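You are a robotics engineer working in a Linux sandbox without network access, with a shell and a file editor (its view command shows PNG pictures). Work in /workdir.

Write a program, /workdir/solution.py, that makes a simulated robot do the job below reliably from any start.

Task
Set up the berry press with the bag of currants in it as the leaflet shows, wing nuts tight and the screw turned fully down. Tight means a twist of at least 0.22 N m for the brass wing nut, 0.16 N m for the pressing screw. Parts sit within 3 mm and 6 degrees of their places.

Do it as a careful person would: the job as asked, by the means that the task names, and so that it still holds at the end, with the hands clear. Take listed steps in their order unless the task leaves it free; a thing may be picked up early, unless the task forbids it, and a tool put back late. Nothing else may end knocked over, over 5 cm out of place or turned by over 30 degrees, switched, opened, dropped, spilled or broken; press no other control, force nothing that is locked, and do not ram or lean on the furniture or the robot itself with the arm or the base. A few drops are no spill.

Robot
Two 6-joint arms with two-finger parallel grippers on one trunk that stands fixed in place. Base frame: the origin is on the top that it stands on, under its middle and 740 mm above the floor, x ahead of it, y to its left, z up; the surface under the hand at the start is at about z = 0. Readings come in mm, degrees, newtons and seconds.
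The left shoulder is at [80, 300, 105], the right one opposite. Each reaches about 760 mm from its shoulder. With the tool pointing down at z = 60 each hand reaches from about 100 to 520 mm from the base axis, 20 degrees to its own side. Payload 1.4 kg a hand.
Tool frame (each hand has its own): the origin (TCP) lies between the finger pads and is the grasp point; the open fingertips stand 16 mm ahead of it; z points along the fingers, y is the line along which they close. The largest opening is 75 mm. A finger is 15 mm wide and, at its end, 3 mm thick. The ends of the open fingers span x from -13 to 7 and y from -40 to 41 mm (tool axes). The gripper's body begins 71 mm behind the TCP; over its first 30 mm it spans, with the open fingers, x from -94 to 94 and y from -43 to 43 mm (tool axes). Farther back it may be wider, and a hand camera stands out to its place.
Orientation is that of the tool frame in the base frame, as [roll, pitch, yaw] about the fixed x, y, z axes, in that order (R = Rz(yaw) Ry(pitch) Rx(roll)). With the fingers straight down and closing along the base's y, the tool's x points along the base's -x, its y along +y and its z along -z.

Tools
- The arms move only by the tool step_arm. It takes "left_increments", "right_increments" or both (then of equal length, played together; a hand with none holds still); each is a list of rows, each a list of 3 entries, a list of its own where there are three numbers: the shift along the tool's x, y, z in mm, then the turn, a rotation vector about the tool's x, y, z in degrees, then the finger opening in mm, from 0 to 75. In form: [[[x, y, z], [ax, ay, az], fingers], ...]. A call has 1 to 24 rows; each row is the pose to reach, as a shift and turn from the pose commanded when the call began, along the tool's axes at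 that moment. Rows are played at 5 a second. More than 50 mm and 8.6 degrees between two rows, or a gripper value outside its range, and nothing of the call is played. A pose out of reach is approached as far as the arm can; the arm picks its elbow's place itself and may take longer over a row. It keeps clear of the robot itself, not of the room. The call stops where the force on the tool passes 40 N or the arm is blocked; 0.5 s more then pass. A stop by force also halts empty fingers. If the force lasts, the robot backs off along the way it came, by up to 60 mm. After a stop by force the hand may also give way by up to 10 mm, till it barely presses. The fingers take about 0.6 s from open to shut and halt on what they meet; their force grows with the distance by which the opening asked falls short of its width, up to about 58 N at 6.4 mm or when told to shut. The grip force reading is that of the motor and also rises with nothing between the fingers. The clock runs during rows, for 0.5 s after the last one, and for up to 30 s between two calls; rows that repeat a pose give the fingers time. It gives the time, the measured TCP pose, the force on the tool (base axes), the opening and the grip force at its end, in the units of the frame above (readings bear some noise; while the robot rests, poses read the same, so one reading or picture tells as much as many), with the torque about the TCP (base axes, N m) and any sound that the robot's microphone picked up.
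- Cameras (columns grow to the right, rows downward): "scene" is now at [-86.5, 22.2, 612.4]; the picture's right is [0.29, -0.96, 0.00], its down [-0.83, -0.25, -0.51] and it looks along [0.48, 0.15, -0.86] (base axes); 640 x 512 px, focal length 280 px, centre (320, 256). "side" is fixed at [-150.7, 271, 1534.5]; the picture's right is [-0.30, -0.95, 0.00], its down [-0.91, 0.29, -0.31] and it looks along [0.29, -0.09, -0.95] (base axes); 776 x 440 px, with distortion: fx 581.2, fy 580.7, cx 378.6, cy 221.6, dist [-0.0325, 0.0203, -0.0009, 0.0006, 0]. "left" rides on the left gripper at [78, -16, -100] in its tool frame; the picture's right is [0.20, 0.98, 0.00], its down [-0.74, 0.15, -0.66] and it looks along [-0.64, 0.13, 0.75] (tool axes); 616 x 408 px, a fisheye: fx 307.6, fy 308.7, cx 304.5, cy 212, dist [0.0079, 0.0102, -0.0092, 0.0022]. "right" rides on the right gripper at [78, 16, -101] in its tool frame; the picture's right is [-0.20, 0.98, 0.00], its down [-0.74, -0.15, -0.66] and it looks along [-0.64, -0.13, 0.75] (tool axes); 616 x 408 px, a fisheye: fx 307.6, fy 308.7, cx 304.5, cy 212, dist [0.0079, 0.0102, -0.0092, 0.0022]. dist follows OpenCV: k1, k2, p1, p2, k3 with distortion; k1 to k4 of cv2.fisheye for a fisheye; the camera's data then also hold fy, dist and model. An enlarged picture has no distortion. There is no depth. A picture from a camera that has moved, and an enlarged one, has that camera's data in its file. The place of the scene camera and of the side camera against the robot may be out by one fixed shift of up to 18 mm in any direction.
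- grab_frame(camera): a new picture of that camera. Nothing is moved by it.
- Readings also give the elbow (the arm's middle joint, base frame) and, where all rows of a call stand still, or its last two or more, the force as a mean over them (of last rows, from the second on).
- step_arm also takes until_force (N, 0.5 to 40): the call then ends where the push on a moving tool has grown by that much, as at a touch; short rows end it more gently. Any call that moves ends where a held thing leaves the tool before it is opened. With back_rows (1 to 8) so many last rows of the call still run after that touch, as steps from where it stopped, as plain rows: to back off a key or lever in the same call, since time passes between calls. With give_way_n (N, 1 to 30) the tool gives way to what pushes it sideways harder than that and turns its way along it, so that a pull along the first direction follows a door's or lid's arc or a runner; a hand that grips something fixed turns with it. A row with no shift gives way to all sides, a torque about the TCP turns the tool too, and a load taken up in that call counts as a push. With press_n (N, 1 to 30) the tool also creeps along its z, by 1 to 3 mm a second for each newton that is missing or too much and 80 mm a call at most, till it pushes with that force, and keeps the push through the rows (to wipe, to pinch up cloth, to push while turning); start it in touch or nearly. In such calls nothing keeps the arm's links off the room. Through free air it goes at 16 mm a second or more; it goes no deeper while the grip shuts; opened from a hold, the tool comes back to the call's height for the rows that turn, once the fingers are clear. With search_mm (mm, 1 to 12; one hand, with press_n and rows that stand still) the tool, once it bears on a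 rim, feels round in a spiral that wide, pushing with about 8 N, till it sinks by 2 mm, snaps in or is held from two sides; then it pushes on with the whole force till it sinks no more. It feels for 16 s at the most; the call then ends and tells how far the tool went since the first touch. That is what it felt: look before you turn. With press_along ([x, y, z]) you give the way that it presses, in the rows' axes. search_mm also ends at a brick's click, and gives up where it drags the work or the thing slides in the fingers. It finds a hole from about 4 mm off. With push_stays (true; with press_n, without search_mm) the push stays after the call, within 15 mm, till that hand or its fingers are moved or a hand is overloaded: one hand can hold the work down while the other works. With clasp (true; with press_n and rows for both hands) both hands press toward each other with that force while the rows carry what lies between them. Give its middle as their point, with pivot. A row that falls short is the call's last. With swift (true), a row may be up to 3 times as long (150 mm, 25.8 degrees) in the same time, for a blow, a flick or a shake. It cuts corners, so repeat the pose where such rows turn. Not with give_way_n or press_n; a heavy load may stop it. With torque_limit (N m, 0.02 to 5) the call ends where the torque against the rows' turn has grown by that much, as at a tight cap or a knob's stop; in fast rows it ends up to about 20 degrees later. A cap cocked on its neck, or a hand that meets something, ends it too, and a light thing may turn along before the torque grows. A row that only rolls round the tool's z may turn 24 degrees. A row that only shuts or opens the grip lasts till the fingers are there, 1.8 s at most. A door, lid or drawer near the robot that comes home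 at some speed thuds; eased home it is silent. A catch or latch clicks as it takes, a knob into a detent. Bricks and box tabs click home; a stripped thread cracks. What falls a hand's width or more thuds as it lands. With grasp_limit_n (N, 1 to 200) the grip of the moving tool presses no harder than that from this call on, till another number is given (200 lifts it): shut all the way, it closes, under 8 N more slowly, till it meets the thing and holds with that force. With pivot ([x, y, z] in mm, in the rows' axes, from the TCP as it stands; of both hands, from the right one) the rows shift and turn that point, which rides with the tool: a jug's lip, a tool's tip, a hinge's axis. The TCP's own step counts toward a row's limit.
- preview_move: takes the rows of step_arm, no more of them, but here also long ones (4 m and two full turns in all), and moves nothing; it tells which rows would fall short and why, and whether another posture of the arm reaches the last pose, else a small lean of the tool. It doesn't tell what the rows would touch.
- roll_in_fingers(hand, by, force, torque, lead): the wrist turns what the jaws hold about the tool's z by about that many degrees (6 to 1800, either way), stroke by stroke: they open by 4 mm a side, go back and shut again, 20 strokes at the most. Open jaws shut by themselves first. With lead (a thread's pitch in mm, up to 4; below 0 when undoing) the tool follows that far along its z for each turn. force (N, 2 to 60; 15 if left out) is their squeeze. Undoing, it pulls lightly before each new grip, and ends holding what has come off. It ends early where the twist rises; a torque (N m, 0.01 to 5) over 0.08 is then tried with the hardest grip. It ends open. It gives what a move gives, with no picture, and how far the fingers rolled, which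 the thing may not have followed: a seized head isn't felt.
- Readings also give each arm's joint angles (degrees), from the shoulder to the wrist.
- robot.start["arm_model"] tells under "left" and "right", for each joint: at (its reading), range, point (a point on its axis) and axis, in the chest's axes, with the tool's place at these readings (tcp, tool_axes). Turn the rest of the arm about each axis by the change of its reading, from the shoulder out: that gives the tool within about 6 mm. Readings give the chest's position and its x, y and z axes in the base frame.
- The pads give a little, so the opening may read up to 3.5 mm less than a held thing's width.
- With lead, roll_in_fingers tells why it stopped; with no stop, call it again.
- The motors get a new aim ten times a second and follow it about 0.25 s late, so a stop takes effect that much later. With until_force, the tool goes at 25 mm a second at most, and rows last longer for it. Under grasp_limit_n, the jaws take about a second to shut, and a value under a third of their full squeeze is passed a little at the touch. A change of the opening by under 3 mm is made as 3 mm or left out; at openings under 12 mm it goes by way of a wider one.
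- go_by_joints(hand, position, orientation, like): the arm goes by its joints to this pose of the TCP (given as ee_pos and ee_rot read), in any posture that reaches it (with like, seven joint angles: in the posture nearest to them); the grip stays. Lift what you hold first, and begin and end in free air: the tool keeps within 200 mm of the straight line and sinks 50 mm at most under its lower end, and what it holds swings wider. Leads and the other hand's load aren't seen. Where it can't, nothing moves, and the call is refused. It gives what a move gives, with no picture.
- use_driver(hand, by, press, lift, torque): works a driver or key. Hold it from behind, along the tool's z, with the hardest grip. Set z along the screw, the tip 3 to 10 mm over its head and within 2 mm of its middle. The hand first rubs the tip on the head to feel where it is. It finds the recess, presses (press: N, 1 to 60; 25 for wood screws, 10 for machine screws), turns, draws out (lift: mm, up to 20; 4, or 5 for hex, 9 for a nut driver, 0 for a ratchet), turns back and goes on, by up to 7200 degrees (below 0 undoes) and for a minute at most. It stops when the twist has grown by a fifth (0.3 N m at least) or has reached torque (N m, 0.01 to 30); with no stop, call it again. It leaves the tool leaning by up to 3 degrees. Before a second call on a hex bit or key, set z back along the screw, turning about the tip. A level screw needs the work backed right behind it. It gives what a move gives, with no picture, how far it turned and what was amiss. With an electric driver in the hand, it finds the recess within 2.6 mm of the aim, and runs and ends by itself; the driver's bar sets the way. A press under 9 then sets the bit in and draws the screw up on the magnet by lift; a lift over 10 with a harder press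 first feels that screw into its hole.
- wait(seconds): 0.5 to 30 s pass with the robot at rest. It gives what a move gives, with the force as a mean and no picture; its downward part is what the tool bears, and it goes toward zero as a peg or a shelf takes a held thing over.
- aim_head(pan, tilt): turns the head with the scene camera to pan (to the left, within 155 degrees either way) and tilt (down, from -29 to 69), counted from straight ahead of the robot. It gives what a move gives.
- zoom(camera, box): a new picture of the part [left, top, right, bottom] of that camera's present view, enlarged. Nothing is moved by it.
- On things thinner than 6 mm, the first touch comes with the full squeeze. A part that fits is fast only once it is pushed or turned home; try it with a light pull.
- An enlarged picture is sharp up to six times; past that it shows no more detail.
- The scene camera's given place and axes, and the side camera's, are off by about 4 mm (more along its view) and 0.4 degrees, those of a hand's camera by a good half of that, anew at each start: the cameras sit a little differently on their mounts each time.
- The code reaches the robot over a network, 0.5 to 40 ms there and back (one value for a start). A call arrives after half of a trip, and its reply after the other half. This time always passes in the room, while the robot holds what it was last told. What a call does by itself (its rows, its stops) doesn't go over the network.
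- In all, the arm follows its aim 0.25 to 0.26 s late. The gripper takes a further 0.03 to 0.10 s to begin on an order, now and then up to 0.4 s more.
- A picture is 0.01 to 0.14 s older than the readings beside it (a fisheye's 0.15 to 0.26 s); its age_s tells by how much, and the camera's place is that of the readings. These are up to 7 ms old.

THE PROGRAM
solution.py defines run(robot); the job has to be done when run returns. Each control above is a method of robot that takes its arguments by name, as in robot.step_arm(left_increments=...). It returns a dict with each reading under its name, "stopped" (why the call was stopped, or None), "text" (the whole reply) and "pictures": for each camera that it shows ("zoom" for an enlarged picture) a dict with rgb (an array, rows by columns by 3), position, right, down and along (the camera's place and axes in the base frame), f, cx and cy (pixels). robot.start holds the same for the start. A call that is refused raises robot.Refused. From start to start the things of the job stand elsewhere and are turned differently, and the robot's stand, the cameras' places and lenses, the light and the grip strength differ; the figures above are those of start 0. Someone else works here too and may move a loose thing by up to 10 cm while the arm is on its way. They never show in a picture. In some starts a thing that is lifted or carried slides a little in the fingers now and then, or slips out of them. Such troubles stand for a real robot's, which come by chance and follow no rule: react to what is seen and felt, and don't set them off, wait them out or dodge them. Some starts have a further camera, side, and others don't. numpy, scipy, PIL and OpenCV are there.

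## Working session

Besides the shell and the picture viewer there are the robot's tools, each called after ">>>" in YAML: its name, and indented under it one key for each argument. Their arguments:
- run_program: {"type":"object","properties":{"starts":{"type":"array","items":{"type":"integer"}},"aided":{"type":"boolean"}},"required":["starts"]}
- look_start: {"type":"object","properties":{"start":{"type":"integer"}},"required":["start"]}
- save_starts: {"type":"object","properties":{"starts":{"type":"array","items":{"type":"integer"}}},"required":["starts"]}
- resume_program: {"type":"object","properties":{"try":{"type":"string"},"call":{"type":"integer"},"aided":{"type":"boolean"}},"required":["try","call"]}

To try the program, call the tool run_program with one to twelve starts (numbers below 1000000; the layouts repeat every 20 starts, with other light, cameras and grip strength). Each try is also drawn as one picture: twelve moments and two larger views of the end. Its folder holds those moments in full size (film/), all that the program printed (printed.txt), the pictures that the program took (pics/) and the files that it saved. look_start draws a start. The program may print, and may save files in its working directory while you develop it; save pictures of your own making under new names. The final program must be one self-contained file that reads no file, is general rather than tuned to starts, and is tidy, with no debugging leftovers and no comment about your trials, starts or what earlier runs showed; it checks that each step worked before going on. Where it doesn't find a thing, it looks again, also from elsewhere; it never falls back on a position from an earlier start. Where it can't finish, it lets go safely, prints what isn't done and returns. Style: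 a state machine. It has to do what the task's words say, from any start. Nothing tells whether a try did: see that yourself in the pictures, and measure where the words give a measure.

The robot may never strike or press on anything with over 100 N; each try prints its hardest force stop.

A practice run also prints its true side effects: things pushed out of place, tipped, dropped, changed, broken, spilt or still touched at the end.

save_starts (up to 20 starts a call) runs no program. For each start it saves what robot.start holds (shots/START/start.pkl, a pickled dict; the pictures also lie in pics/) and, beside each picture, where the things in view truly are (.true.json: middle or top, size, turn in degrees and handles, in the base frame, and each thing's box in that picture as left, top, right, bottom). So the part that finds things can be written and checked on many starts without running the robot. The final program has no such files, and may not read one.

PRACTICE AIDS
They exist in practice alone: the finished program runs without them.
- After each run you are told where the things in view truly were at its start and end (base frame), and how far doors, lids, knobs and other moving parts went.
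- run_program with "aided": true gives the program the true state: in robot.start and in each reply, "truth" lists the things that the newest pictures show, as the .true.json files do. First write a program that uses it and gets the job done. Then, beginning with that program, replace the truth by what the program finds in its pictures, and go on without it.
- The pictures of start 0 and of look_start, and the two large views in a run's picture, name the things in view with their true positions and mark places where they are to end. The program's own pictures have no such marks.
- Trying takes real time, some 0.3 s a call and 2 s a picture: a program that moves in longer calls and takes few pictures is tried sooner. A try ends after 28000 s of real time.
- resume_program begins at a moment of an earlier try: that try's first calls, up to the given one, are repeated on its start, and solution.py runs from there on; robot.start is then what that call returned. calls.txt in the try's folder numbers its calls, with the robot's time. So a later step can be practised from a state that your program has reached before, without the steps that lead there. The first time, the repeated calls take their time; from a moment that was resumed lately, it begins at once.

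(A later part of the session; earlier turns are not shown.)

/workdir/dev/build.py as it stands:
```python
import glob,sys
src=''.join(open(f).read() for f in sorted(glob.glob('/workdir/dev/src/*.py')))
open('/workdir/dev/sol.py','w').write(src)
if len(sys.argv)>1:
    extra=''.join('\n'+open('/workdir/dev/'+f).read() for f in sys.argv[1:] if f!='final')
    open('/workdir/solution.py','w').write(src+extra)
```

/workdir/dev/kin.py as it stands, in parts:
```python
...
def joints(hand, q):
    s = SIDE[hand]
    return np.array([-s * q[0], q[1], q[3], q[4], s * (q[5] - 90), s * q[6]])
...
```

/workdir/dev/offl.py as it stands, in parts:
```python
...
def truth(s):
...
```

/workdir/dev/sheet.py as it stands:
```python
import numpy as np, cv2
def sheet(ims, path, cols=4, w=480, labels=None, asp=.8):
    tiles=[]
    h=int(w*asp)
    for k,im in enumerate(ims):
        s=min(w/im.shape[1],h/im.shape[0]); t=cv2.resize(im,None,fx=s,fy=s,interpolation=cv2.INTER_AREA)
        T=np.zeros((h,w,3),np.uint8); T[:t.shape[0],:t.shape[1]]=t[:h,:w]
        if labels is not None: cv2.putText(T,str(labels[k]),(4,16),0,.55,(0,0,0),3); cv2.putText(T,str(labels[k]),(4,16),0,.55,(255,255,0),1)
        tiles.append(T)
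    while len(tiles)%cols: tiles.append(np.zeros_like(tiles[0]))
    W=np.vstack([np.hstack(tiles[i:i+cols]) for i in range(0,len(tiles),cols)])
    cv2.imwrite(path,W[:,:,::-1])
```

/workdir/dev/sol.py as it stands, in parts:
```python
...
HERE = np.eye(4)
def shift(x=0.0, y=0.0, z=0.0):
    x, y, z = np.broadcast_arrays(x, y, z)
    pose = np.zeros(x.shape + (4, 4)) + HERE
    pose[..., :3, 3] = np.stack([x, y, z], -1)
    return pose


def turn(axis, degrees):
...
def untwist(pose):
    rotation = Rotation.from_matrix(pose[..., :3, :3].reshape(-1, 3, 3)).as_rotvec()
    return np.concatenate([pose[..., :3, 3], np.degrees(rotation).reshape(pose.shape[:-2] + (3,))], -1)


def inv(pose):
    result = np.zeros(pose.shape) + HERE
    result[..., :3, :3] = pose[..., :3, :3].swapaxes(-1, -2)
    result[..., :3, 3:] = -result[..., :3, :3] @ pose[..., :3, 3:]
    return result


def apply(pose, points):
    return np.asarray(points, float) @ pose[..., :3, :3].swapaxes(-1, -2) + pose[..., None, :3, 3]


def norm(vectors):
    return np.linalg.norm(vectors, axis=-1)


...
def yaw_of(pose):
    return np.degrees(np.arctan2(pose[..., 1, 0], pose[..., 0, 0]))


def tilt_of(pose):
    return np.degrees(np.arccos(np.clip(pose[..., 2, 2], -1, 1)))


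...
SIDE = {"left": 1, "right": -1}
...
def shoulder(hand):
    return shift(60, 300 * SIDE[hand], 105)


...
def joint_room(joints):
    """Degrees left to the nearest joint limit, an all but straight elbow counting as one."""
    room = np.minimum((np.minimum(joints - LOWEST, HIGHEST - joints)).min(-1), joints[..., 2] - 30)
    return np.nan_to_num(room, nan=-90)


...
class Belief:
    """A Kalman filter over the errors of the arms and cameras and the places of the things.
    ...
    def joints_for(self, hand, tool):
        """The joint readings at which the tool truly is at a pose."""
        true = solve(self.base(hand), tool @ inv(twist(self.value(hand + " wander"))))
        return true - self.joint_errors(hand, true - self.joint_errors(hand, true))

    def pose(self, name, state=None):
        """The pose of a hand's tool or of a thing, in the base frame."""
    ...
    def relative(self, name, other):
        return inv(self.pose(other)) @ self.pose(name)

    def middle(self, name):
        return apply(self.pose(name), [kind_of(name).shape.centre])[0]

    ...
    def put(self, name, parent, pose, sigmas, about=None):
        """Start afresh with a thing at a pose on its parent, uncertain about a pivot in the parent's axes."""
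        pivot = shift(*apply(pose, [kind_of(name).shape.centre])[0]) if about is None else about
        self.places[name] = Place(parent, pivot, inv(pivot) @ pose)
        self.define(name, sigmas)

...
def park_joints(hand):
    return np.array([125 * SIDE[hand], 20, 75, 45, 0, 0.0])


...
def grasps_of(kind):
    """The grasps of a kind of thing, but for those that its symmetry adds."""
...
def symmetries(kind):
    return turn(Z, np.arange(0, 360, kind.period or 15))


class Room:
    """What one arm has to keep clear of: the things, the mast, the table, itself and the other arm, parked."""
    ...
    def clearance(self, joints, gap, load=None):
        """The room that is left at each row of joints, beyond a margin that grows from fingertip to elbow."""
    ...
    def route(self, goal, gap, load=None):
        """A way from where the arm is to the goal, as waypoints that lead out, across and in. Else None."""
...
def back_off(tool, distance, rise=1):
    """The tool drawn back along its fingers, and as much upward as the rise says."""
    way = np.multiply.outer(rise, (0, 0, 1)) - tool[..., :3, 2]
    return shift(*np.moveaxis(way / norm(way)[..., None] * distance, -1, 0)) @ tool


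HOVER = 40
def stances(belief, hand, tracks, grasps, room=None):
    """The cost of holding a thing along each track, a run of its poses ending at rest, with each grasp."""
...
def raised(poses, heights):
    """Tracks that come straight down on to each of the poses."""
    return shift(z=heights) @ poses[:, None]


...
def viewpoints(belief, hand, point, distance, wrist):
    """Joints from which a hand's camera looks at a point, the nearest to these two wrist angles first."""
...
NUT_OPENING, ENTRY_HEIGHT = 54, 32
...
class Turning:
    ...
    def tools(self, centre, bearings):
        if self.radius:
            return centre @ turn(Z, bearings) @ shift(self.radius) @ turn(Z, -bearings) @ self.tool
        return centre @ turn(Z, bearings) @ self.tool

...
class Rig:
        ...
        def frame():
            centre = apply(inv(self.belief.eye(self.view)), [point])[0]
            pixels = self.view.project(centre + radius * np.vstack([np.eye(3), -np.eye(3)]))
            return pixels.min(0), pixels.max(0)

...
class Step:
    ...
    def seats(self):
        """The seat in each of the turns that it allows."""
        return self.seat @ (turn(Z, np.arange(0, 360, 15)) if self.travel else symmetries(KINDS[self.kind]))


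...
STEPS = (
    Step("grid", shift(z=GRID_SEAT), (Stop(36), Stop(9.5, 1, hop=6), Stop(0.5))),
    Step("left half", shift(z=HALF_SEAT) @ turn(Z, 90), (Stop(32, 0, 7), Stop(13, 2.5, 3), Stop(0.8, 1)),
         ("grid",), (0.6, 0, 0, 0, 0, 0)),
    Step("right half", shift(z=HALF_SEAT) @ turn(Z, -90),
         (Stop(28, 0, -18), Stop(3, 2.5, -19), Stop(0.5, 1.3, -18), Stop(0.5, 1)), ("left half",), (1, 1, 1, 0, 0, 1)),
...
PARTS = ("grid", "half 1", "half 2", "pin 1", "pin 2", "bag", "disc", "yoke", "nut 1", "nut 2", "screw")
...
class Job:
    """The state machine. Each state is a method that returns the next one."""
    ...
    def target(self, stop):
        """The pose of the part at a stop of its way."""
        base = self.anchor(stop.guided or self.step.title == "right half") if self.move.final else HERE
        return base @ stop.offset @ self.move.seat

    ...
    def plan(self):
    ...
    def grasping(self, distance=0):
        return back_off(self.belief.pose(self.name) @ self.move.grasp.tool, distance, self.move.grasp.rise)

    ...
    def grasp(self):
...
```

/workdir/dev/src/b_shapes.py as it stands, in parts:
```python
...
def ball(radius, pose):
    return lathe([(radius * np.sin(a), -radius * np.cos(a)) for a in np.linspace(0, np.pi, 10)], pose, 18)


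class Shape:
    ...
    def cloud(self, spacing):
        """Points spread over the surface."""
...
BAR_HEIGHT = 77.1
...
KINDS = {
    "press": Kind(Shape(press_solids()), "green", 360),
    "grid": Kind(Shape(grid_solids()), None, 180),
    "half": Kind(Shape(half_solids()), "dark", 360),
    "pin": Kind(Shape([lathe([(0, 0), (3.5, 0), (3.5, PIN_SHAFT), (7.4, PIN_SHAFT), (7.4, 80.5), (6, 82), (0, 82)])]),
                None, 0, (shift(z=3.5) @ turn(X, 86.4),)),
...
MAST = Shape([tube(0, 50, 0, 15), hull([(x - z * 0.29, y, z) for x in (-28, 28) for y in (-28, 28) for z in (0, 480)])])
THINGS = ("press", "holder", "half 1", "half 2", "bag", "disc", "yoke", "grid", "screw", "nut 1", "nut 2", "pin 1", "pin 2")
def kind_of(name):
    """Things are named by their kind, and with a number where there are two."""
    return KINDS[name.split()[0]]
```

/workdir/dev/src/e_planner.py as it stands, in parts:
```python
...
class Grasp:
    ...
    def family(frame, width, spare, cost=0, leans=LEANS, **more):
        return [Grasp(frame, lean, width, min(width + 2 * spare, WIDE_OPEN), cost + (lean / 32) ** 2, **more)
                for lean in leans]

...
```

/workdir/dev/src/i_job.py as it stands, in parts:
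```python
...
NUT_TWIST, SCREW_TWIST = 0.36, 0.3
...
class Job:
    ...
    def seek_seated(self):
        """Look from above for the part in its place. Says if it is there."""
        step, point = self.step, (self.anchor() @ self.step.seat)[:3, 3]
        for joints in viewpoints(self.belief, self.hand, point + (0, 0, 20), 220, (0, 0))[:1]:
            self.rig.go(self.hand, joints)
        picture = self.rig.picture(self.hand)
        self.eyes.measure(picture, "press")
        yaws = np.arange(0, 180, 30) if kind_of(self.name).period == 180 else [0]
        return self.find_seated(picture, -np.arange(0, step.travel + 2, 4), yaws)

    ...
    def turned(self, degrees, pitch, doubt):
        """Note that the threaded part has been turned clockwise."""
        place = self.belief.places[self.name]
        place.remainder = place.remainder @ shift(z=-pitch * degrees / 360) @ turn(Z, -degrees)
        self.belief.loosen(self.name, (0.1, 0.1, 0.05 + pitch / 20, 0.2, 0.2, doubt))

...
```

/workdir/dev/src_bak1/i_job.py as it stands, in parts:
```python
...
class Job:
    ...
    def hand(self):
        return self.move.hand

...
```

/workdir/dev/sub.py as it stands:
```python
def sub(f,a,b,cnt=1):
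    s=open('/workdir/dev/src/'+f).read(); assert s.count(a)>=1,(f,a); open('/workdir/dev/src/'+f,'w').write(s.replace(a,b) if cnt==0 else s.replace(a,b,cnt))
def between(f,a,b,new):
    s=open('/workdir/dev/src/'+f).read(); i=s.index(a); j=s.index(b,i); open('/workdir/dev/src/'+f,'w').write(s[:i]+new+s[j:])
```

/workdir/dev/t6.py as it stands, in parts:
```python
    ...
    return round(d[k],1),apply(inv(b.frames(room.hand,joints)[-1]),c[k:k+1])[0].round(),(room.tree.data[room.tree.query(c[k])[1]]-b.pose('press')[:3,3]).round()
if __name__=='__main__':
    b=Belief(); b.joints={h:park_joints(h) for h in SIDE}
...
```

>>> resume_program:
  try: "022_start7"
  call: 687

```text
start 7: the program ran to its end; ended at 1025 s after 60 calls; force stops 0; side effects: none; picture: runs/024_start7/film.png
truly, at the start (base frame, mm): wooden drain grid middle [501.0, -200.0, 8.0], turned 142.0 degrees; stave basket half middle [180.0, -154.0, 45.0], turned 121.0 degrees; stave basket half middle [262.0, 71.0, 45.0], turned 80.0 degrees; brass-headed pin middle [272.0, -610.0, 47.0], turned -99.0 degrees; brass-headed pin middle [263.0, -666.0, 47.0], turned -99.0 degrees; tied bag of currants middle [484.0, 195.0, 37.0], turned -147.0 degrees; green pressing disc middle [200.0, -389.0, 14.0], turned 31.0 degrees; green yoke middle [497.0, -670.0, 9.0], turned 135.0 degrees; brass wing nut middle [378.0, -465.0, 11.0], turned -103.0 degrees; brass wing nut middle [550.0, -373.0, 11.0], turned -142.0 degrees; pressing screw middle [96.0, -614.0, 10.0], turned -101.0 degrees; pin holder middle [305.0, -644.0, 20.0], turned -99.0 degrees; must basin middle [690.0, 230.0, 43.0], turned -90.0 degrees
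truly, at the end (base frame, mm): stave basket half middle [350.0, -276.0, 81.0], turned 90.0 degrees; stave basket half middle [349.0, -223.0, 81.0], turned -90.0 degrees; brass-headed pin middle [278.0, -249.0, 94.0], turned -30.0 degrees; brass-headed pin middle [422.0, -250.0, 94.0], turned -42.0 degrees; green pressing disc middle [350.0, -250.0, 112.0], turned 105.0 degrees; green yoke middle [350.0, -249.0, 153.0], turned -90.0 degrees; brass wing nut middle [350.0, -350.0, 169.0], turned -24.0 degrees; brass wing nut middle [350.0, -150.0, 169.0], turned -156.0 degrees; pressing screw middle [350.0, -249.0, 170.0], turned 104.0 degrees
The press is set up.
done 11 {} {'disc': 2} sim 1025 wall 109 calls 747
```

```bash
cd /workdir/dev && ./lg 024_start7 687 770 "see . (press|half|pin|yoke)" | sed 's/>r [0-9]*r .* @/>/; s/ gap.*//; s/see r screw//; s/| screw screw.*//' | cut -c1-110 | paste -sd' ' | sed 's/\[\([0-9]*\) [0-9]*\] ==/\n==/g; s/\[[0-9]* [0-9]*\]//g' | cut -c1-700
```

```text
 resumed /workdir/runs/022_start7/st/0687_960.70_plan.pkl 0.0 
== plan  
== prepare_screw   > 312.6 -261.0 206.3 F 0.3 -0.2 -0.6 M -0.03 0.03 0.03  > 310.1 -238.9 265.4 F -1.8 0.0 -1.6 M 0.04 0.08 0.00   OK q0.76 n208 inn 0.3 -0.5 -1.8 -1.4 -0.3 -1.5 | press 0.2 -0.3 155.3 -0.9 0.2 -76.7  > 311.5 -238.5 234.8 F 1.3 0.1 2.7 M 0.02 0.10 0.02   OK q0.77 n149 inn -0.4 -2.5 0.5 -2.4 0.6 1.7 | press -0.9 -0.3 155.4 -1.4 0.9 -76.2 
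== stir   > 337.8 -213.9 233.4 F -3.0 -2.1 -3.3 M 0.01 0.00 0.03  > 374.1 -225.9 233.9 F -4.4 -0.3 -2.5 M -0.02 0.10 0.00  > 384.2 -262.8 233.4 F -0.2 2.5 1.9 M 0.01 0.07 -0.09   OK q0.65 n216 inn 0.1 0.3 0.1 -1.0 0.6 -5.8 | press -0.4 -0.2 153.1 0.7 0.7 139.4 
== stir   > 364.2 -288.9 233.6 F 4.1 1.8 3.9 M 0.04 0.05 -0.02  > 329.0 -282.6 234.9 F 4.3 0.0 2.5 M -0.01 -0.01 0.04  > 313.1 -247.5 233.1 F 1.6 -0.5 3.2 M -0.02 -0.03 0.05   OK q0.73 n79 inn 0.5 0.3 0.3 0.2 -1.1 1.5 | press -0.2 -0.4 150.1 -0.6 0.4 -25.4 
== stir   > 327.2 -219.1 228.1 F -2.0 -2.5 -3.5 M -0.07 0.04 0.04  > 365.5 -218.8 226.4 F -2.9 -0.6 -3.0 M -0.04 0.00 -0.05  > 384.6 -249.9 226.4 F 2.5 2.3 3.2 M 0.00 0.05 -0.06   OK q0.64 n166 inn 0.4 0.8 0.2 0.7 -0.1 -2.2 | press -0.6 -1.1 147.3 0.7 1.7 161.6 
== stir   > 376.1 -280.6 227.6 F 4.4 1.8 3.2 M -0.03 0.00 -0.08  > 340.5 -290.3 229.2 F 3.5 -0.8 4.3 M 0.02 0.01 0.00  > 313.1 -262.1 227.1 F 1.6 -1.5 0.9 M -0.06 -0.04 0.04   OK q0.74 n71 inn 1.4 0.6 -0.6 0.2 -0.4 10.6 | press -0.4 -0.8 144.3 -0.9 0.5 5.7 
== stir   > 315.3 -230.4 222.9 F -2.8 -3.3 -2.1 M -0.03 -0.04 0.02  > 349.8 -213.9 221.0 F -3.2 -2.3 -3.0 M -0.04 0.05 -0.01  > 381.1 -235.9 219.5 F -4.0 0.0 -2.4 M 0.00 0.02 -0.08   OK q0.62 n146 inn 0.2 0.1 1.1 0.5 0.2 1.0 | press -0.2 -1.2 142.1 -0.5 -2.0 -172.0 
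== stir   > 383.9 -269.5 221.3 F 1.0 1.6 1.2 M 0.02 0.08 -0.04  > 355.0 -290.9 222.9 F 3.8 1.1 2.7 M -0.01 -0.02 -0.08  > 321.8 -276.0 222.5 F 4.0 -0.4 3.6 M -0.03 -0.03 0.08   OK q0.68 n153 inn 1.2 -0.1 0.0 -0.5 -1.0 3.2 | press 0.7 -1.1 139.6 -1.4 -0.2 28.1 
== stir   > 313.9 -247.1 220.5 F -2.2 -3.3 -2.1 M 0.00 -0.04 0.05  > 334.3 -217.6 216.2 F -3.6 -2.3 -2.5 M -0.01 0.00 0.06  > 373.0 -225.4 215.4 F -3.0 -0.8 -3.0 M -0.02 0.06 -0.06   OK q0.71 n165 inn -0.3 0.3 -0.2 0.5 -0.0 -0.7 | press 0.9 -1.4 136.5 0.3 -2.3 -151.7 
== stir   > 388.2 -256.0 215.3 F -1.2 2.3 -0.7 M -0.01 0.06 -0.04  > 369.9 -288.3 216.3 F 3.3 1.1 2.8 M 0.01 0.01 -0.06  > 333.8 -285.8 216.7 F 3.2 -0.9 3.2 M -0.04 0.00 0.01   OK q0.70 n204 inn -0.4 1.1 0.0 -0.0 0.1 0.7 | press 0.5 -1.3 133.6 -1.7 0.1 49.8 
== stir   > 314.5 -263.4 214.1 F 1.8 -0.4 1.7 M -0.03 -0.07 0.05  > 320.2 -228.1 211.3 F -1.7 -3.7 -3.2 M 0.00 -0.07 0.01  > 356.9 -217.8 209.6 F -4.7 -1.1 -2.7 M -0.02 0.00 -0.05   OK q0.71 n172 inn -0.6 1.1 -0.6 -0.0 -0.2 -6.7 | press 0.9 -1.5 130.6 -0.3 -2.1 -128.6 
== stir   > 383.9 -237.0 208.8 F -3.3 0.9 -3.1 M 0.00 0.04 -0.10  > 384.1 -273.8 209.2 F 3.3 1.8 2.5 M 0.00 0.07 -0.05  > 351.7 -291.7 210.7 F 4.1 1.0 2.1 M 0.03 -0.04 0.00   OK q0.78 n212 inn 0.9 -1.2 0.1 -1.8 -1.2 -2.2 | press 2.9 -0.7 128.3 -2.2 -1.1 74.8 
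== stir   > 336.0 -287.0 210.8 F 2.9 -1.0 5.4 M 0.06 0.01 0.03  > 318.4 -267.5 209.3 F 1.9 -1.7 3.0 M -0.03 -0.03 0.04  > 316.1 -240.8 207.4 F -1.8 -2.6 -0.6 M 0.03 -0.05 0.05   OK q0.77 n95 inn 0.5 2.1 -0.5 0.8 1.6 -3.4 | press 2.7 1.2 126.5 0.9 -1.3 -41.3 
== stir   > 320.9 -230.8 206.4 F -5.6 -7.0 6.1 M 0.13 -0.20 0.00  > 328.7 -226.5 203.7 F -12.7 -4.7 13.9 M 0.05 -0.34 -0.06 
== tighten_screw   > 313.2 -245.2 206.9 F 2.4 0.7 2.1 M 0.00 -0.02 -0.08   OK q0.76 n120 inn 0.2 -0.4 -0.7 -0.5 0.2 -23.5 | press 2.6 1.1 125.8 1.1 -0.9 -75.9  > 325.8 -221.1 205.3 F -8.1 -3.7 8.9 M 0.13 -0.24 -0.01  > 326.3 -221.6 204.8 F -8.9 -2.5 12.1 M 0.03 -0.22 -0.03  > 326.3 -220.8 204.3 F -10.1 -4.4 9.6 M 0.11 -0.26 0.01  > 314.9 -239.5 205.7 F 2.3 0.8 1.9 M 0.01 -0.04 -0.05 
== leave   > 315.0 -239.7 238.3 F -2.4 0.1 -2.9 M 0.00 0.00 -0.01   OK q0.79 n188 inn 0.2 -0.6 -0.1 -0.5 0.0 -0.2 | press 2.4 0.9 125.7 1.0 -0.9 -76.2 
== plan | END screw wall 105 
== finish | END screw wall 105  > -216.8 -692.9 183.8 F -0.2 -1.1 1.8 M 0.03 -0.05 -0.01  FINAL {'grid': '-0.2 -0.4 29.6 -0.5 -0.2 179.8', 'left half': '-1.0 1.1 36.0 0.1 -0.1 89.8', 'right
```

```bash
cd /workdir/dev && grep "== tighten_screw" /workdir/runs/024_start7/log.txt; python3 - <<'EOF'
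from sub import *
sub('i_job.py','(0.1, 0.1, 0.05 + pitch / 20, 0.2, 0.2, doubt)','(0.03, 0.03, 0.05 + pitch / 20, 0.05, 0.05, doubt)')
sub('i_job.py','viewpoints(self.belief, self.hand, point + (0, 0, 20), 220, (0, 0))','viewpoints(self.belief, self.hand, (*point[:2], max(point[2] + 20, 120)), 250, (0, 0))')
EOF
cat > x_exp.py <<'EOF'
SCREW_TWIST=1.5; NUT_TWIST=1.4
def _once(name):
    f0=getattr(Job,name)
    def f(s):
        f0(s); raise RuntimeError('end of experiment')
    setattr(Job,name,f)
_once('tighten_screw'); _once('tighten_nut')
EOF
python3 build.py x_dev.py x_exp.py
```

```text
[738 1009] == tighten_screw | screw screw  wall 91
```

>>> resume_program:
  try: "024_start7"
  call: 738

```text
start 7: the program ran to its end; ended at 1029 s after 19 calls; force stops 0; side effects: none; picture: runs/025_start7/film.png
truly, at the start (base frame, mm): wooden drain grid middle [501.0, -200.0, 8.0], turned 142.0 degrees; stave basket half middle [180.0, -154.0, 45.0], turned 121.0 degrees; stave basket half middle [262.0, 71.0, 45.0], turned 80.0 degrees; brass-headed pin middle [272.0, -610.0, 47.0], turned -99.0 degrees; brass-headed pin middle [263.0, -666.0, 47.0], turned -99.0 degrees; tied bag of currants middle [484.0, 195.0, 37.0], turned -147.0 degrees; green pressing disc middle [200.0, -389.0, 14.0], turned 31.0 degrees; green yoke middle [497.0, -670.0, 9.0], turned 135.0 degrees; brass wing nut middle [378.0, -465.0, 11.0], turned -103.0 degrees; brass wing nut middle [550.0, -373.0, 11.0], turned -142.0 degrees; pressing screw middle [96.0, -614.0, 10.0], turned -101.0 degrees; pin holder middle [305.0, -644.0, 20.0], turned -99.0 degrees; must basin middle [690.0, 230.0, 43.0], turned -90.0 degrees
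truly, at the end (base frame, mm): stave basket half middle [350.0, -276.0, 81.0], turned 90.0 degrees; stave basket half middle [349.0, -223.0, 81.0], turned -90.0 degrees; brass-headed pin middle [278.0, -249.0, 94.0], turned -30.0 degrees; brass-headed pin middle [422.0, -250.0, 94.0], turned -42.0 degrees; green pressing disc middle [350.0, -250.0, 112.0], turned 105.0 degrees; green yoke middle [350.0, -249.0, 153.0], turned -90.0 degrees; brass wing nut middle [350.0, -350.0, 169.0], turned -24.0 degrees; brass wing nut middle [350.0, -150.0, 169.0], turned -156.0 degrees; pressing screw middle [350.0, -249.0, 170.0], turned 104.0 degrees; berry press leaflet middle [708.0, -271.0, 133.0], turned -89.0 degrees; pin holder middle [305.0, -644.0, 20.0], turned -99.0 degrees
RuntimeError('end of experiment')
done 10 {} {'disc': 2} sim 1029 wall 34 calls 757
```

>>> resume_program:
  try: "022_start7"
  call: 486

```text
start 7: the program ran to its end; ended at 652 s after 18 calls; force stops 0; side effects: berry nut is still touched; picture: runs/026_start7/film.png
truly, at the start (base frame, mm): wooden drain grid middle [501.0, -200.0, 8.0], turned 142.0 degrees; stave basket half middle [180.0, -154.0, 45.0], turned 121.0 degrees; stave basket half middle [262.0, 71.0, 45.0], turned 80.0 degrees; brass-headed pin middle [272.0, -610.0, 47.0], turned -99.0 degrees; brass-headed pin middle [263.0, -666.0, 47.0], turned -99.0 degrees; tied bag of currants middle [484.0, 195.0, 37.0], turned -147.0 degrees; green pressing disc middle [200.0, -389.0, 14.0], turned 31.0 degrees; green yoke middle [497.0, -670.0, 9.0], turned 135.0 degrees; brass wing nut middle [378.0, -465.0, 11.0], turned -103.0 degrees; brass wing nut middle [550.0, -373.0, 11.0], turned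 -142.0 degrees; pressing screw middle [96.0, -614.0, 10.0], turned -101.0 degrees; pin holder middle [305.0, -644.0, 20.0], turned -99.0 degrees; must basin middle [690.0, 230.0, 43.0], turned -90.0 degrees
truly, at the end (base frame, mm): wooden drain grid middle [349.0, -250.0, 38.0], turned -90.0 degrees; stave basket half middle [350.0, -276.0, 81.0], turned 90.0 degrees; stave basket half middle [349.0, -223.0, 81.0], turned -90.0 degrees; brass-headed pin middle [278.0, -249.0, 94.0], turned -30.0 degrees; brass-headed pin middle [422.0, -250.0, 94.0], turned -42.0 degrees; tied bag of currants middle [352.0, -250.0, 83.0], turned 106.0 degrees; green pressing disc middle [350.0, -250.0, 112.0], turned 105.0 degrees; green yoke middle [350.0, -249.0, 153.0], turned -90.0 degrees; brass wing nut middle [378.0, -465.0, 11.0], turned -103.0 degrees; brass wing nut middle [350.0, -150.0, 169.0], turned -160.0 degrees; pressing screw middle [96.0, -614.0, 10.0], turned -101.0 degrees; berry press leaflet middle [708.0, -271.0, 133.0], turned -89.0 degrees
RuntimeError('end of experiment')
done 8 {} {'disc': 2} sim 652 wall 37 calls 504
```

```bash
cd /workdir/dev && for r in 025 026; do ./lg ${r}_start7 0 2000 "see|Trace|File|^ " | sed 's/>r [0-9]*r .* @/>/; s/\[[0-9]* [0-9]*\]//' | cut -c1-150 | grep ">"; done
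```

```text
 > 313.2 -245.2 206.8 F 1.9 0.6 2.7 M 0.00 -0.06 -0.05 gap 0.0 8.1 
 > 325.4 -220.5 208.2 F -3.6 -1.3 -2.8 M 0.03 -0.01 0.05 gap 0.0 8.4 
 > 325.7 -220.9 208.2 F -5.8 -1.7 -0.5 M 0.08 -0.09 -0.03 gap 0.0 8.7 
 > 325.9 -220.6 208.3 F -5.7 -2.2 1.2 M 0.06 -0.10 0.00 gap 0.0 8.4 
 > 325.8 -220.1 208.0 F -7.2 -2.6 4.9 M 0.10 -0.15 0.03 gap 0.0 8.9 
 > 326.0 -220.0 208.1 F -9.0 -4.2 7.3 M 0.13 -0.20 0.02 gap 0.0 9.2 
 > 326.3 -219.8 207.8 F -9.7 -4.7 8.9 M 0.13 -0.22 0.02 gap 0.0 8.3 
 > 326.9 -219.3 207.2 F -10.7 -4.5 10.2 M 0.09 -0.19 0.05 gap 0.0 8.9 
 > 327.3 -218.9 206.2 F -10.8 -4.3 10.4 M 0.17 -0.20 0.01 gap 0.0 8.1 
 > 327.6 -218.7 206.0 F -11.7 -4.5 10.5 M 0.11 -0.24 0.03 gap 0.0 8.1 
 > 327.8 -218.6 206.1 F -12.1 -4.7 11.0 M 0.14 -0.20 0.02 gap 0.0 8.3 
 > 327.7 -218.6 205.9 F -13.9 -6.0 14.4 M 0.12 -0.30 -0.01 gap 0.0 8.4 
 > 328.1 -218.9 205.8 F -16.2 -4.7 17.0 M 0.13 -0.32 0.02 gap 0.0 8.2 
 > 328.2 -218.4 205.8 F -17.4 -6.1 18.3 M 0.14 -0.32 -0.03 gap 0.0 8.5 
 > 328.6 -218.3 206.4 F -17.3 -6.0 17.5 M 0.14 -0.34 -0.03 gap 0.0 8.8 
 > 328.8 -218.1 206.4 F -17.0 -6.9 19.3 M 0.21 -0.30 -0.03 gap 0.0 8.3 
 > 314.8 -241.3 209.8 F 2.1 1.6 2.1 M 0.04 -0.03 -0.01 gap 0.0 8.6 
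 > 347.0 -158.7 179.0 F -3.8 -0.5 -1.9 M 0.01 -0.04 -0.04 gap 53.4 0.1 
 > 347.6 -159.1 178.8 F 1.8 2.2 2.6 M -0.15 -0.05 -0.01 gap 18.6 56.1 
 > 345.5 -156.8 178.8 F -1.9 -0.7 0.0 M -0.04 -0.06 -0.07 gap 18.2 55.5 STOP 9 (right hand): the torque grew by the amount asked; the 
 > 345.2 -156.4 178.8 F 2.1 -0.1 2.0 M 0.07 0.11 0.14 gap 18.2 56.2 
 > 345.1 -156.3 178.8 F 4.1 -0.1 2.9 M 0.11 0.13 0.30 gap 18.2 56.3 
 > 345.3 -156.7 178.8 F 3.2 -0.5 3.2 M -0.04 -0.04 0.35 gap 18.2 56.6 
 > 345.3 -156.2 178.9 F -2.0 -3.6 0.3 M 0.17 0.13 0.45 gap 18.2 55.8 
 > 345.2 -156.1 178.9 F -1.1 -2.3 0.9 M 0.19 -0.06 0.49 gap 18.2 55.9 
 > 345.6 -156.6 178.8 F -2.0 -1.8 0.7 M -0.08 -0.11 0.51 gap 18.2 55.6 
 > 345.5 -156.4 178.8 F -1.6 -2.2 -0.1 M -0.02 -0.08 0.59 gap 18.6 55.7 
 > 345.2 -156.3 178.9 F 3.1 0.5 2.2 M -0.04 0.01 0.64 gap 18.6 56.2 
 > 345.1 -156.1 178.9 F -3.0 -3.6 -0.5 M 0.14 -0.04 0.70 gap 18.6 56.3 
 > 345.1 -156.7 178.9 F 3.1 -0.8 2.4 M -0.07 0.01 0.71 gap 18.6 55.8 
 > 344.5 -156.6 178.8 F 3.0 -1.1 4.8 M -0.08 0.00 0.66 gap 18.6 55.6 
 > 344.5 -156.6 178.9 F -1.6 -1.6 0.2 M -0.03 -0.11 0.70 gap 18.9 55.9 
 > 344.1 -156.2 179.0 F -1.2 -2.6 -0.2 M -0.06 -0.09 0.61 gap 18.9 56.5 
 > 344.0 -156.3 179.0 F 3.4 -0.5 2.5 M -0.03 -0.02 0.55 gap 19.2 56.2 
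 > 343.5 -155.3 178.9 F 0.2 -1.5 -0.5 M 0.05 0.04 0.11 gap 19.2 56.0 
```

```bash
cd /workdir/dev && cat > t5.py <<'EOF'
from offl import *
import sys
PR={0:(350,150),1:(300,-100),2:(350,250),3:(350,50),4:(350,200),5:(350,-50),6:(350,150),7:(350,-250),8:(350,250),9:(350,50),10:(350,-50),11:(300,0),12:(350,50),13:(350,-50),14:(350,50),15:(350,-150),16:(350,-50),17:(350,200),18:(350,200),19:(350,-50)}
def world(s):
    b=Belief(); b.joints={h:park_joints(h) for h in SIDE}
    for n,T in truth(s).items(): b.put(n,'table',T,np.zeros(6))
    b.put('press','table',shift(*PR[s]),np.zeros(6))
    for n in ('pin 1','pin 2','screw'):
        if n in b.places and 'holder' in b.places and tilt_of(b.pose(n))<10: b.put(n,'holder',b.relative(n,'holder'),np.zeros(6))
    return b
def job(b):
    j=Job.__new__(Job); j.belief=b; j.done={}; j.seats={}; j.banned=[]; j.take_hand=lambda h:None; return j
def walk(s,only='all',b=None):
    b=b or world(s); j=job(b); t0=time.time(); out=[]
    for step in STEPS:
        k=step.kind; txt=''; n=next(n for n in PARTS if n.startswith(k) and n not in j.done.values())
        if not any(x.startswith(k) and x not in j.done.values() for x in b.places): out.append(n+' ?'); j.done[step.title]=n; j.seats[step.title]=step.seat; b.put(n,'press',step.seat,np.zeros(6)); continue
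        for it in range(4 if only=='all' or k in only else 0):
            try: j.plan()
            except Trouble: txt+='NONE'; break
            m=j.move; n=j.name; h=m.hand
            txt+=f"{h[0]}{m.grasp.lean}"+(f"w{m.grasp.width:.0f}z{m.grasp.frame[2,3]:.0f}" if k in('grid','screw') else '')+f"({m.cost:.1f})"
            if Room(b,h).route(b.joints_for(h,j.grasping(HOVER)),m.grasp.opening) is None: txt+='[NOPICK]'
            b.joints[h]=b.joints_for(h,shift(z=m.lift)@j.grasping())
            r=Room(b,h,[n]).route(b.joints_for(h,j.target(j.way[0])@m.grasp.tool),m.grasp.width,apply(inv(m.grasp.tool),kind_of(n).shape.cloud(7)))
            txt+='[NOWAY]' if r is None else ''
            b.joints[h]=park_joints(h)
            if m.final: break
            b.put(n,'table',m.seat,np.zeros(6)); txt+='>'
        b.put(n,'press',step.seat,np.zeros(6)); j.name=n
        if step.travel and txt:
            try:
                t=(plan_strokes if k=='nut' else plan_stirring)(b,n,step.travel); txt+=f"/{t.hand[0]}{t.first-t.last:.0f}"
                j.turning=t; j.hand=t.hand
                q=b.joints_for(t.hand,t.tools(shift(*b.pose(n)[:3,3])@shift(z=ENTRY_HEIGHT),t.entry))
                if joint_room(q)<2 or Room(b,t.hand).route(q,54*(k=='nut')) is None: txt+='[NOENTRY]'
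            except Trouble: txt+='/NOTURN'
        b.put(n,'press',step.seat@shift(z=-step.travel),np.zeros(6)); j.done[step.title]=n; j.seats[step.title]=step.seat
        if txt: out.append(k[:2]+':'+txt)
    print(s,' '.join(out),round(time.time()-t0),flush=True)
if __name__=='__main__':
  for s in map(int,sys.argv[2:]): walk(s,sys.argv[1])
EOF
export OMP_NUM_THREADS=1; python3 build.py x_dev.py; (python3 t5.py all 0 1 2 3 4 5 6 7 8 9 > o1.txt 2>&1 & python3 t5.py all 10 11 12 13 14 15 16 17 18 19 > o2.txt 2>&1; wait); cat o1.txt o2.txt
```

```text
0 gr:l8w57z7(2.4) ha:l16(2.0) ha:l24(1.4) pi:l40(2.0) pi:l48(3.4) ba:l24(0.9) di:l16(0.7) yo:r48(4.0) nu:l24(2.5)/l120 nu:r32(3.0)/l124 sc:r40w13z43(5.1)/l0 17
1 gr:l16w57z7(2.3) ha:l24(1.3) ha:r16(1.2) pi:r24(1.2) pi:r32(1.7) ba:r24(1.1) di:r16(0.7) yo:r24(2.2) nu:l24(1.9)/l124 nu:l48(3.3)/r120 sc:r0w13z43(4.7)>l-12w13z31(1.3)/r0 17
2 gr:l32w28z7(4.3) ha:l16(1.1) ha:l16(1.7) pi:l24(1.1) pi:l24(1.2) ba:l24(1.0) di:l16(0.7) yo:l40(3.9) nu:l24(2.5)/l120 nu:r40(2.8)/l120 sc:r-12w13z31(1.5)/l0 13
3 gr:l8w57z7(2.7) ha:l16(0.9) ha:l24(1.5) pi:r24(1.7) pi:l56(4.6) ba:l24(1.0) di:l16(0.7) yo:r32(2.2) nu:l24(1.6)/l120 nu:r24(1.7)/r124 sc:NONE/l0 14
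4 gr:l32w28z7(3.8) ha:l16(0.9) ha:l16(2.4) pi:l40(1.9) pi:l40(2.7) ba:l24(0.9) di:l16(0.7) yo:l48(4.4) nu:l24(1.8)/l120 nu:l24(2.0)/l120 sc:r-12w13z31(1.3)/l0 11
5 gr:l16w57z7(2.7) ha:r24(1.2) ha:l8(4.0)>r16(1.0) pi:r24(1.1) pi:r32(2.0) ba:l32(1.3) di:r16(0.7) yo:r24(2.6) nu:r32(3.1)/l124 nu:r24(1.5)/r120 sc:r-24w13z31(2.3)/r0 15
6 gr:l8w57z7(2.5) ha:l16(1.2) ha:l0(5.6)>l24(1.5) pi:l24(1.1) pi:l24(1.6) ba:l24(0.9) di:l16(0.7) yo:r40(4.0) nu:l24(2.7)/l120 nu:r40(2.5)/l124 sc:r-12w13z31(1.9)/l0 15
7 gr:r16w57z7(2.7) ha:r24(2.4) ha:r16(1.1) pi:r24(1.1) pi:r24(1.2) ba:l16(3.6)>r24(0.8) di:r16(0.7) yo:r32(3.8) nu:r24(1.7)/r120 nu:r24(2.0)/r120 sc:r-12w13z31(1.7)/r0 14
8 gr:l8w57z7(2.4) ha:l16(1.3) ha:l16(4.9)>l16(1.6) pi:l24(1.1) pi:l32(1.6) ba:l24(0.8) di:l16(0.7) yo:l32(3.4) nu:l24(1.7)/l120 nu:l24(2.5)/l120 sc:r40w13z43(5.1)>l-12w13z31(1.2)/l0 19
9 gr:l8w57z7(2.2) ha:l16(1.4) ha:r24(1.8) pi:r24(1.6) pi:r40(4.1) ba:l24(0.9) di:l16(0.7) yo:r32(2.5) nu:l24(1.5)/l120 nu:r24(1.7)/r124 sc:r-18w13z31(2.1)/l0 10
10 gr:l8w28z7(2.6) ha:r16(1.1) ha:l8(4.0)>r16(1.1) pi:r24(1.1) pi:r32(1.9) ba:l32(1.3) di:r16(0.7) yo:r24(2.5) nu:r32(2.1)/l124 nu:r24(2.1)/r120 sc:r32w24z71(4.1)/r0 14
11 gr:l8w57z7(2.5) ha:l16(0.9) ha:l8(4.2)>l24(1.3) pi:r24(1.2) pi:r32(2.4) ba:l24(0.9) di:r16(0.8) yo:r24(2.1) nu:r32(2.4)/l124 nu:r24(2.0)/r124 sc:r-12w13z31(1.6)/l0 12
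12 gr:l8w57z7(2.3) ha:l16(1.4) ha:r24(1.9) pi:r24(1.6) pi:r40(3.1) ba:l24(0.9) di:l16(0.7) yo:r32(2.6) nu:l24(1.5)/l120 nu:r24(2.9)/r124 sc:r-12w13z31(1.8)/l0 12
13 gr:l16w57z7(2.3) ha:r16(1.2) ha:l40(3.3) pi:r24(1.1) pi:r32(2.2) ba:l32(1.3) di:r16(1.8) yo:r32(2.7) nu:r32(1.9)/l124 nu:r24(1.9)/r120 sc:r24w13z43(3.0)/r0 12
14 gr:l8w57z7(2.4) ha:l16(1.6) ha:l24(1.3) pi:r32(1.6) pi:r40(2.8) ba:l24(0.9) di:l16(0.8) yo:r32(2.4) nu:l24(2.6)/l120 nu:r24(2.9)/r124 sc:r-12w13z31(1.2)/l0 12
15 gr:l24w28z7(3.1) ha:r40(2.0) ha:r16(1.0) pi:r24(1.1) pi:r24(1.6) ba:r32(1.3) di:r16(0.7) yo:r24(2.7) nu:r24(2.8)/r124 nu:r24(2.7)/r120 sc:r0w13z31(4.9)>r-12w13z31(1.2)/r0 17
16 gr:l16w57z7(2.3) ha:l24(1.3) ha:r24(3.1) pi:r24(1.1) pi:r32(1.8) ba:r32(1.5) di:r16(0.7) yo:r32(2.1) nu:r32(2.4)/l124 nu:r-24(4.8)/r120 sc:r16w13z43(4.4)/r0 12
17 gr:l16w57z7(2.5) ha:l16(0.9) ha:l8(3.8) pi:l24(1.0) pi:l32(1.6) ba:l24(0.8) di:l16(0.7) yo:l24(3.2) nu:l24(1.6)/l120 nu:r40(3.3)/l120 sc:r-12w13z31(2.4)/l0 13
18 gr:l8w28z7(3.1) ha:l24(3.2) ha:l24(1.3) pi:l32(1.5) pi:l48(3.4) ba:l24(0.8) di:l16(0.7) yo:r48(4.2) nu:l24(1.5)/l120 nu:l24(2.9)/l120 sc:NONE/l0 10
19 gr:l16w57z7(2.3) ha:l24(1.6) ha:l32(1.8) pi:r24(1.1) pi:r32(1.8) ba:l32(1.3) di:r16(0.7) yo:r24(3.5) nu:r32(2.0)/l124 nu:r24(2.7)/r120 sc:r24w13z43(3.0)/r0 12
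```

```bash
cd /workdir/dev && cat > t14.py <<'EOF'
from t5 import *
for s in range(20):
    T=truth(s); S=T['screw']; m=apply(S,[(0,0,43)])[0]
    print(s,'screw at',m.round(0),'axis',np.degrees(np.arctan2(S[1,2],S[0,2])).round(0),'tilt',tilt_of(S).round(0),'press',PR[s], 'holder',T['holder'][:2,3])
for s in (3,18):
    b=world(s); j=job(b)
    for step,n in zip(STEPS[:-1],PARTS): b.put(n,'press',step.seat@shift(z=-step.travel),np.zeros(6))
    gr=grasps_of('screw'); turns=symmetries(KINDS['screw'])
    starts=raised(b.pose('screw')@turns,[25,0])
    print([f'{g.lean}z{g.frame[2,3]:.0f}' for g in gr])
    for h in SIDE:
        R=Room(b,h,['screw'])
        print(s,h,'free',stances(b,h,starts,gr).min(0)); print('   room',stances(b,h,starts,gr,R).min(0))
EOF
OMP_NUM_THREADS=1 python3 t14.py
```

```text
0 screw at [510.  -7.  10.] axis -121.0 tilt 86.0 press (350, 150) holder [ 291. -245.]
1 screw at [ 208. -235.   10.] axis 87.0 tilt 86.0 press (300, -100) holder [ 270. -505.]
2 screw at [ 238. -254.   10.] axis -82.0 tilt 86.0 press (350, 250) holder [ 275. -111.]
3 screw at [ 308. -379.   10.] axis -79.0 tilt 86.0 press (350, 50) holder [ 234. -354.]
4 screw at [275. -49.  10.] axis 95.0 tilt 86.0 press (350, 200) holder [ 396. -197.]
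5 screw at [ 371. -282.   10.] axis -118.0 tilt 86.0 press (350, -50) holder [ 249. -426.]
6 screw at [ 416. -229.   10.] axis 4.0 tilt 86.0 press (350, 150) holder [ 214. -160.]
7 screw at [  96. -614.   10.] axis 169.0 tilt 86.0 press (350, -250) holder [ 305. -644.]
8 screw at [548.  20.  10.] axis -158.0 tilt 86.0 press (350, 250) holder [ 309. -167.]
9 screw at [ 238. -194.   10.] axis 156.0 tilt 86.0 press (350, 50) holder [ 244. -352.]
10 screw at [ 300. -399.   49.] axis 0.0 tilt 0.0 press (350, -50) holder [ 273. -391.]
11 screw at [115. -90.  10.] axis 178.0 tilt 86.0 press (300, 0) holder [ 280. -375.]
12 screw at [ 446. -389.   10.] axis -124.0 tilt 86.0 press (350, 50) holder [ 259. -359.]
13 screw at [ 401. -528.   10.] axis 112.0 tilt 86.0 press (350, -50) holder [ 205. -400.]
14 screw at [150. -70.  10.] axis 86.0 tilt 86.0 press (350, 50) holder [ 312. -336.]
15 screw at [ 490. -479.   10.] axis -81.0 tilt 86.0 press (350, -150) holder [ 200. -531.]
16 screw at [ 270. -255.   10.] axis 84.0 tilt 86.0 press (350, -50) holder [ 297. -408.]
17 screw at [ 418. -190.   10.] axis 16.0 tilt 86.0 press (350, 200) holder [ 320. -149.]
18 screw at [498. -47.  10.] axis 14.0 tilt 86.0 press (350, 200) holder [ 315. -216.]
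19 screw at [ 511. -159.   10.] axis -126.0 tilt 86.0 press (350, -50) holder [ 340. -370.]
['-24z71', '-12z71', '0z71', '8z71', '16z71', '24z71', '32z71', '40z71', '48z71', '56z71', '-24z31', '-18z31', '-12z31', '0z31', '40z43', '32z43', '24z43', '16z43', '0z43']
3 left free [inf inf inf inf inf inf inf inf inf inf inf inf inf inf inf inf inf inf inf]
   room [inf inf inf inf inf inf inf inf inf inf inf inf inf inf inf inf inf inf inf]
3 right free [ inf  inf  inf  inf  inf  inf  inf  inf  inf  inf 0.14 0.14 0.14 0.18  inf  inf  inf  inf 0.71]
   room [inf inf inf inf inf inf inf inf inf inf inf inf inf inf inf inf inf inf inf]
['-24z71', '-12z71', '0z71', '8z71', '16z71', '24z71', '32z71', '40z71', '48z71', '56z71', '-24z31', '-18z31', '-12z31', '0z31', '40z43', '32z43', '24z43', '16z43', '0z43']
18 left free [inf inf inf inf inf inf inf inf inf inf inf inf inf inf inf inf inf inf inf]
   room [inf inf inf inf inf inf inf inf inf inf inf inf inf inf inf inf inf inf inf]
18 right free [inf inf inf inf inf inf inf inf inf inf inf inf inf inf inf inf inf inf inf]
   room [inf inf inf inf inf inf inf inf inf inf inf inf inf inf inf inf inf inf inf]
```

```bash
cd /workdir/dev && cat > t14.py <<'EOF'
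from t5 import *
for s in (3,17):
    b=world(s); j=job(b)
    for step,n in zip(STEPS[:-1],PARTS): b.put(n,'press',step.seat@shift(z=-step.travel),np.zeros(6))
    gr=grasps_of('screw'); turns=symmetries(KINDS['screw']); print(untwist(b.pose('holder')), 'screw in holder axes',apply(b.relative('screw','holder'),[(0,0,0),(0,0,31),(0,0,77)]))
    R=Room(b,'right',['screw'])
    for g in gr[10:]:
        for t in turns:
            tool=b.pose('screw')@t@g.tool
            if tool[2,2]<-0.2:
                q=b.joints_for('right',np.array([tool,back_off(tool,20,0),back_off(tool,40,0)]))
                if np.isfinite(q).all(): print(g.lean,g.frame[2,3],joint_room(q).min().round(),R.clearance(q,g.width),R.clearance(q,g.opening),R.clearance(q,22))
EOF
OMP_NUM_THREADS=1 python3 t14.py; python3 - <<'EOF'
import cv2,glob
print(glob.glob('/workdir/shots/3/pics/*.png'))
im=cv2.imread(sorted(glob.glob('/workdir/shots/3/pics/*right.png'))[0]); cv2.imwrite('/workdir/m.png',im)
EOF
```

```text
[ 234. -354.    0.    0.    0.  -81.] screw in holder axes [[-6.6  67.68  6.6 ]
 [24.3  68.76  8.76]
 [70.16 70.36 11.97]]
-24 31.0 16.0 [-6.76  0.78  6.57] [-7.01 -3.26  4.12] [-7.01 -3.6   4.42]
-18 31.0 19.0 [-7.63  0.3   6.96] [-7.88 -3.42  4.28] [-7.83 -3.39  4.66]
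-12 31.0 23.0 [-6.43  0.35  7.26] [-7.21 -3.61  4.8 ] [-7.02 -3.4   5.01]
0 31.0 28.0 [-7.08 -0.44  6.07] [-8.64 -3.45  3.63] [-7.36 -2.99  4.26]
40 43.0 -21.0 [-2.34  3.82 16.65] [-4.76  0.37 15.49] [-4.76  0.43 15.58]
32 43.0 -15.0 [-3.03  2.82 14.21] [-5.17 -1.36 12.86] [-4.42 -1.19 12.97]
24 43.0 -8.0 [-3.47  2.6  11.89] [-3.94 -1.78 10.45] [-4.78 -0.79 10.65]
16 43.0 -2.0 [-3.78  1.91  9.96] [-4.02 -1.16  8.04] [-4.32 -1.28  8.49]
0 43.0 11.0 [-8.28 -0.28  7.49] [-7.98 -3.72  5.08] [-8.08 -3.05  5.32]
[ 320. -149.    0.    0.    0.  -88.] screw in holder axes [[ 54.77  54.89   6.6 ]
 [ 47.29  84.89   8.76]
 [ 36.19 129.42  11.97]]
-24 31.0 -21.0 [ 7.55 23.84 25.  ] [ 7.55 21.96 25.  ] [ 7.55 22.78 25.  ]
-18 31.0 -6.0 [ 7.35 21.74 25.  ] [ 7.35 19.83 25.  ] [ 7.35 20.67 25.  ]
-12 31.0 5.0 [ 7.11 19.66 24.11] [ 7.11 17.76 22.81] [ 7.11 18.58 23.36]
0 31.0 24.0 [ 5.64 14.11 15.77] [ 5.64 12.24 14.21] [ 5.64 13.34 14.66]
32 43.0 -61.0 [ 7.84 25.   25.  ] [ 7.84 25.   25.  ] [ 7.84 25.   25.  ]
24 43.0 -61.0 [ 7.9 25.  25. ] [ 7.9 25.  25. ] [ 7.9 25.  25. ]
16 43.0 -61.0 [ 7.9 25.  25. ] [ 7.9 25.  25. ] [ 7.9 25.  25. ]
0 43.0 -61.0 [-0.38 11.88 25.  ] [-2.18 11.22 25.  ] [-0.76 11.32 25.  ]
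['/workdir/shots/3/pics/000_scene.png', '/workdir/shots/3/pics/000_left.png', '/workdir/shots/3/pics/000_right.png', '/workdir/shots/3/pics/000_side.png']
```

```bash
cd /workdir/dev && python3 - <<'EOF'
from sub import *
between('e_planner.py','    beside = across @','def symmetries','''    beside = across @ turn(Y, -90) @ shift(z=-4)
    grasps = (family(shift(z=71), 23.8, 8, round=True)
              + family(shift(z=31) @ beside, 13.4, 8, 0.5, (-24, -18, -12, 0, 16, 32), round=True, rise=0)
              + family(shift(z=43) @ beside @ turn(Z, 180), 13.4, 8, 0.5, (40, 32, 24, 16, 0, -12), round=True, rise=0))
    for along, way in itertools.product((28, -28), turn(Z, [0, 180])):
        grasps += family(shift(along, -5, BAR_HEIGHT) @ turn(X, -90) @ way, 11.8, 8, 2, (0, 16, 32), round=True)
    return grasps


''')
EOF
python3 build.py x_dev.py; export OMP_NUM_THREADS=1; python3 t5.py screw 3 18 0 16 10; cat > t15.py <<'EOF'
from t5 import *
# random layouts: same neighbourhoods, random shifts and turns
def cloud(b,n): return apply(b.pose(n),kind_of(n).shape.cloud(4))[:,:2]
for seed in range(int(sys.argv[1]),int(sys.argv[2])):
    r=np.random.default_rng(seed); b=world(seed%20)
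    for n in [n for n in THINGS if n in b.places and n!='press' and b.places[n].parent=='table']:
        T=b.pose(n); m=b.middle(n)
        O=cKDTree(np.vstack([cloud(b,o) for o in b.places if o!=n and b.places[o].parent!=n]+[MAST.cloud(8)[:,:2][MAST.cloud(8)[:,2]<60]]+[shoulder(h)[:2,3]+ball(60,HERE)[0][:,:2] for h in SIDE]))
        for _ in range(50):
            d=r.uniform(-60,60,2); P=shift(*(m[:2]+d))@turn(Z,r.uniform(0,360) if n not in('holder','half 1','half 2') else r.uniform(-30,30))@shift(*-m[:2])@T
            c=apply(P,kind_of(n).shape.cloud(4))[:,:2]; mm=c.mean(0); dd=min(norm(mm-shoulder(h)[:2,3]) for h in SIDE)
            if O.query(c)[0].min()>9 and 170<dd<560 and 60<mm[0]<590: b.put(n,'table',P,np.zeros(6)); break
    pos={n:(b.middle(n)[:2].round(),yaw_of(b.pose(n)).round()) for n in b.places}
    pickle.dump(b,open(f'/tmp/w{seed}.pkl','wb'))
    walk(seed,'all',b)
EOF
(python3 t15.py 100 120 > o1.txt 2>&1 & python3 t15.py 120 140 > o2.txt 2>&1; wait); cat o1.txt o2.txt | grep -E "NO|Err" | tr ' ' '\n' | grep -E "^[0-9]{3}$|NO|Err" | paste -sd' '
```

```text
3 sc:r0w12z77(5.2)>r-12w13z31(1.3)/l0 2
18 sc:r16w13z31(4.5)>r-12w13z31(1.2)/l0 2
0 sc:r40w13z43(5.1)/l0 0
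16 sc:r16w13z43(4.4)/r0 1
10 sc:r32w24z71(4.1)/r0 1
112 pi:NONE
```

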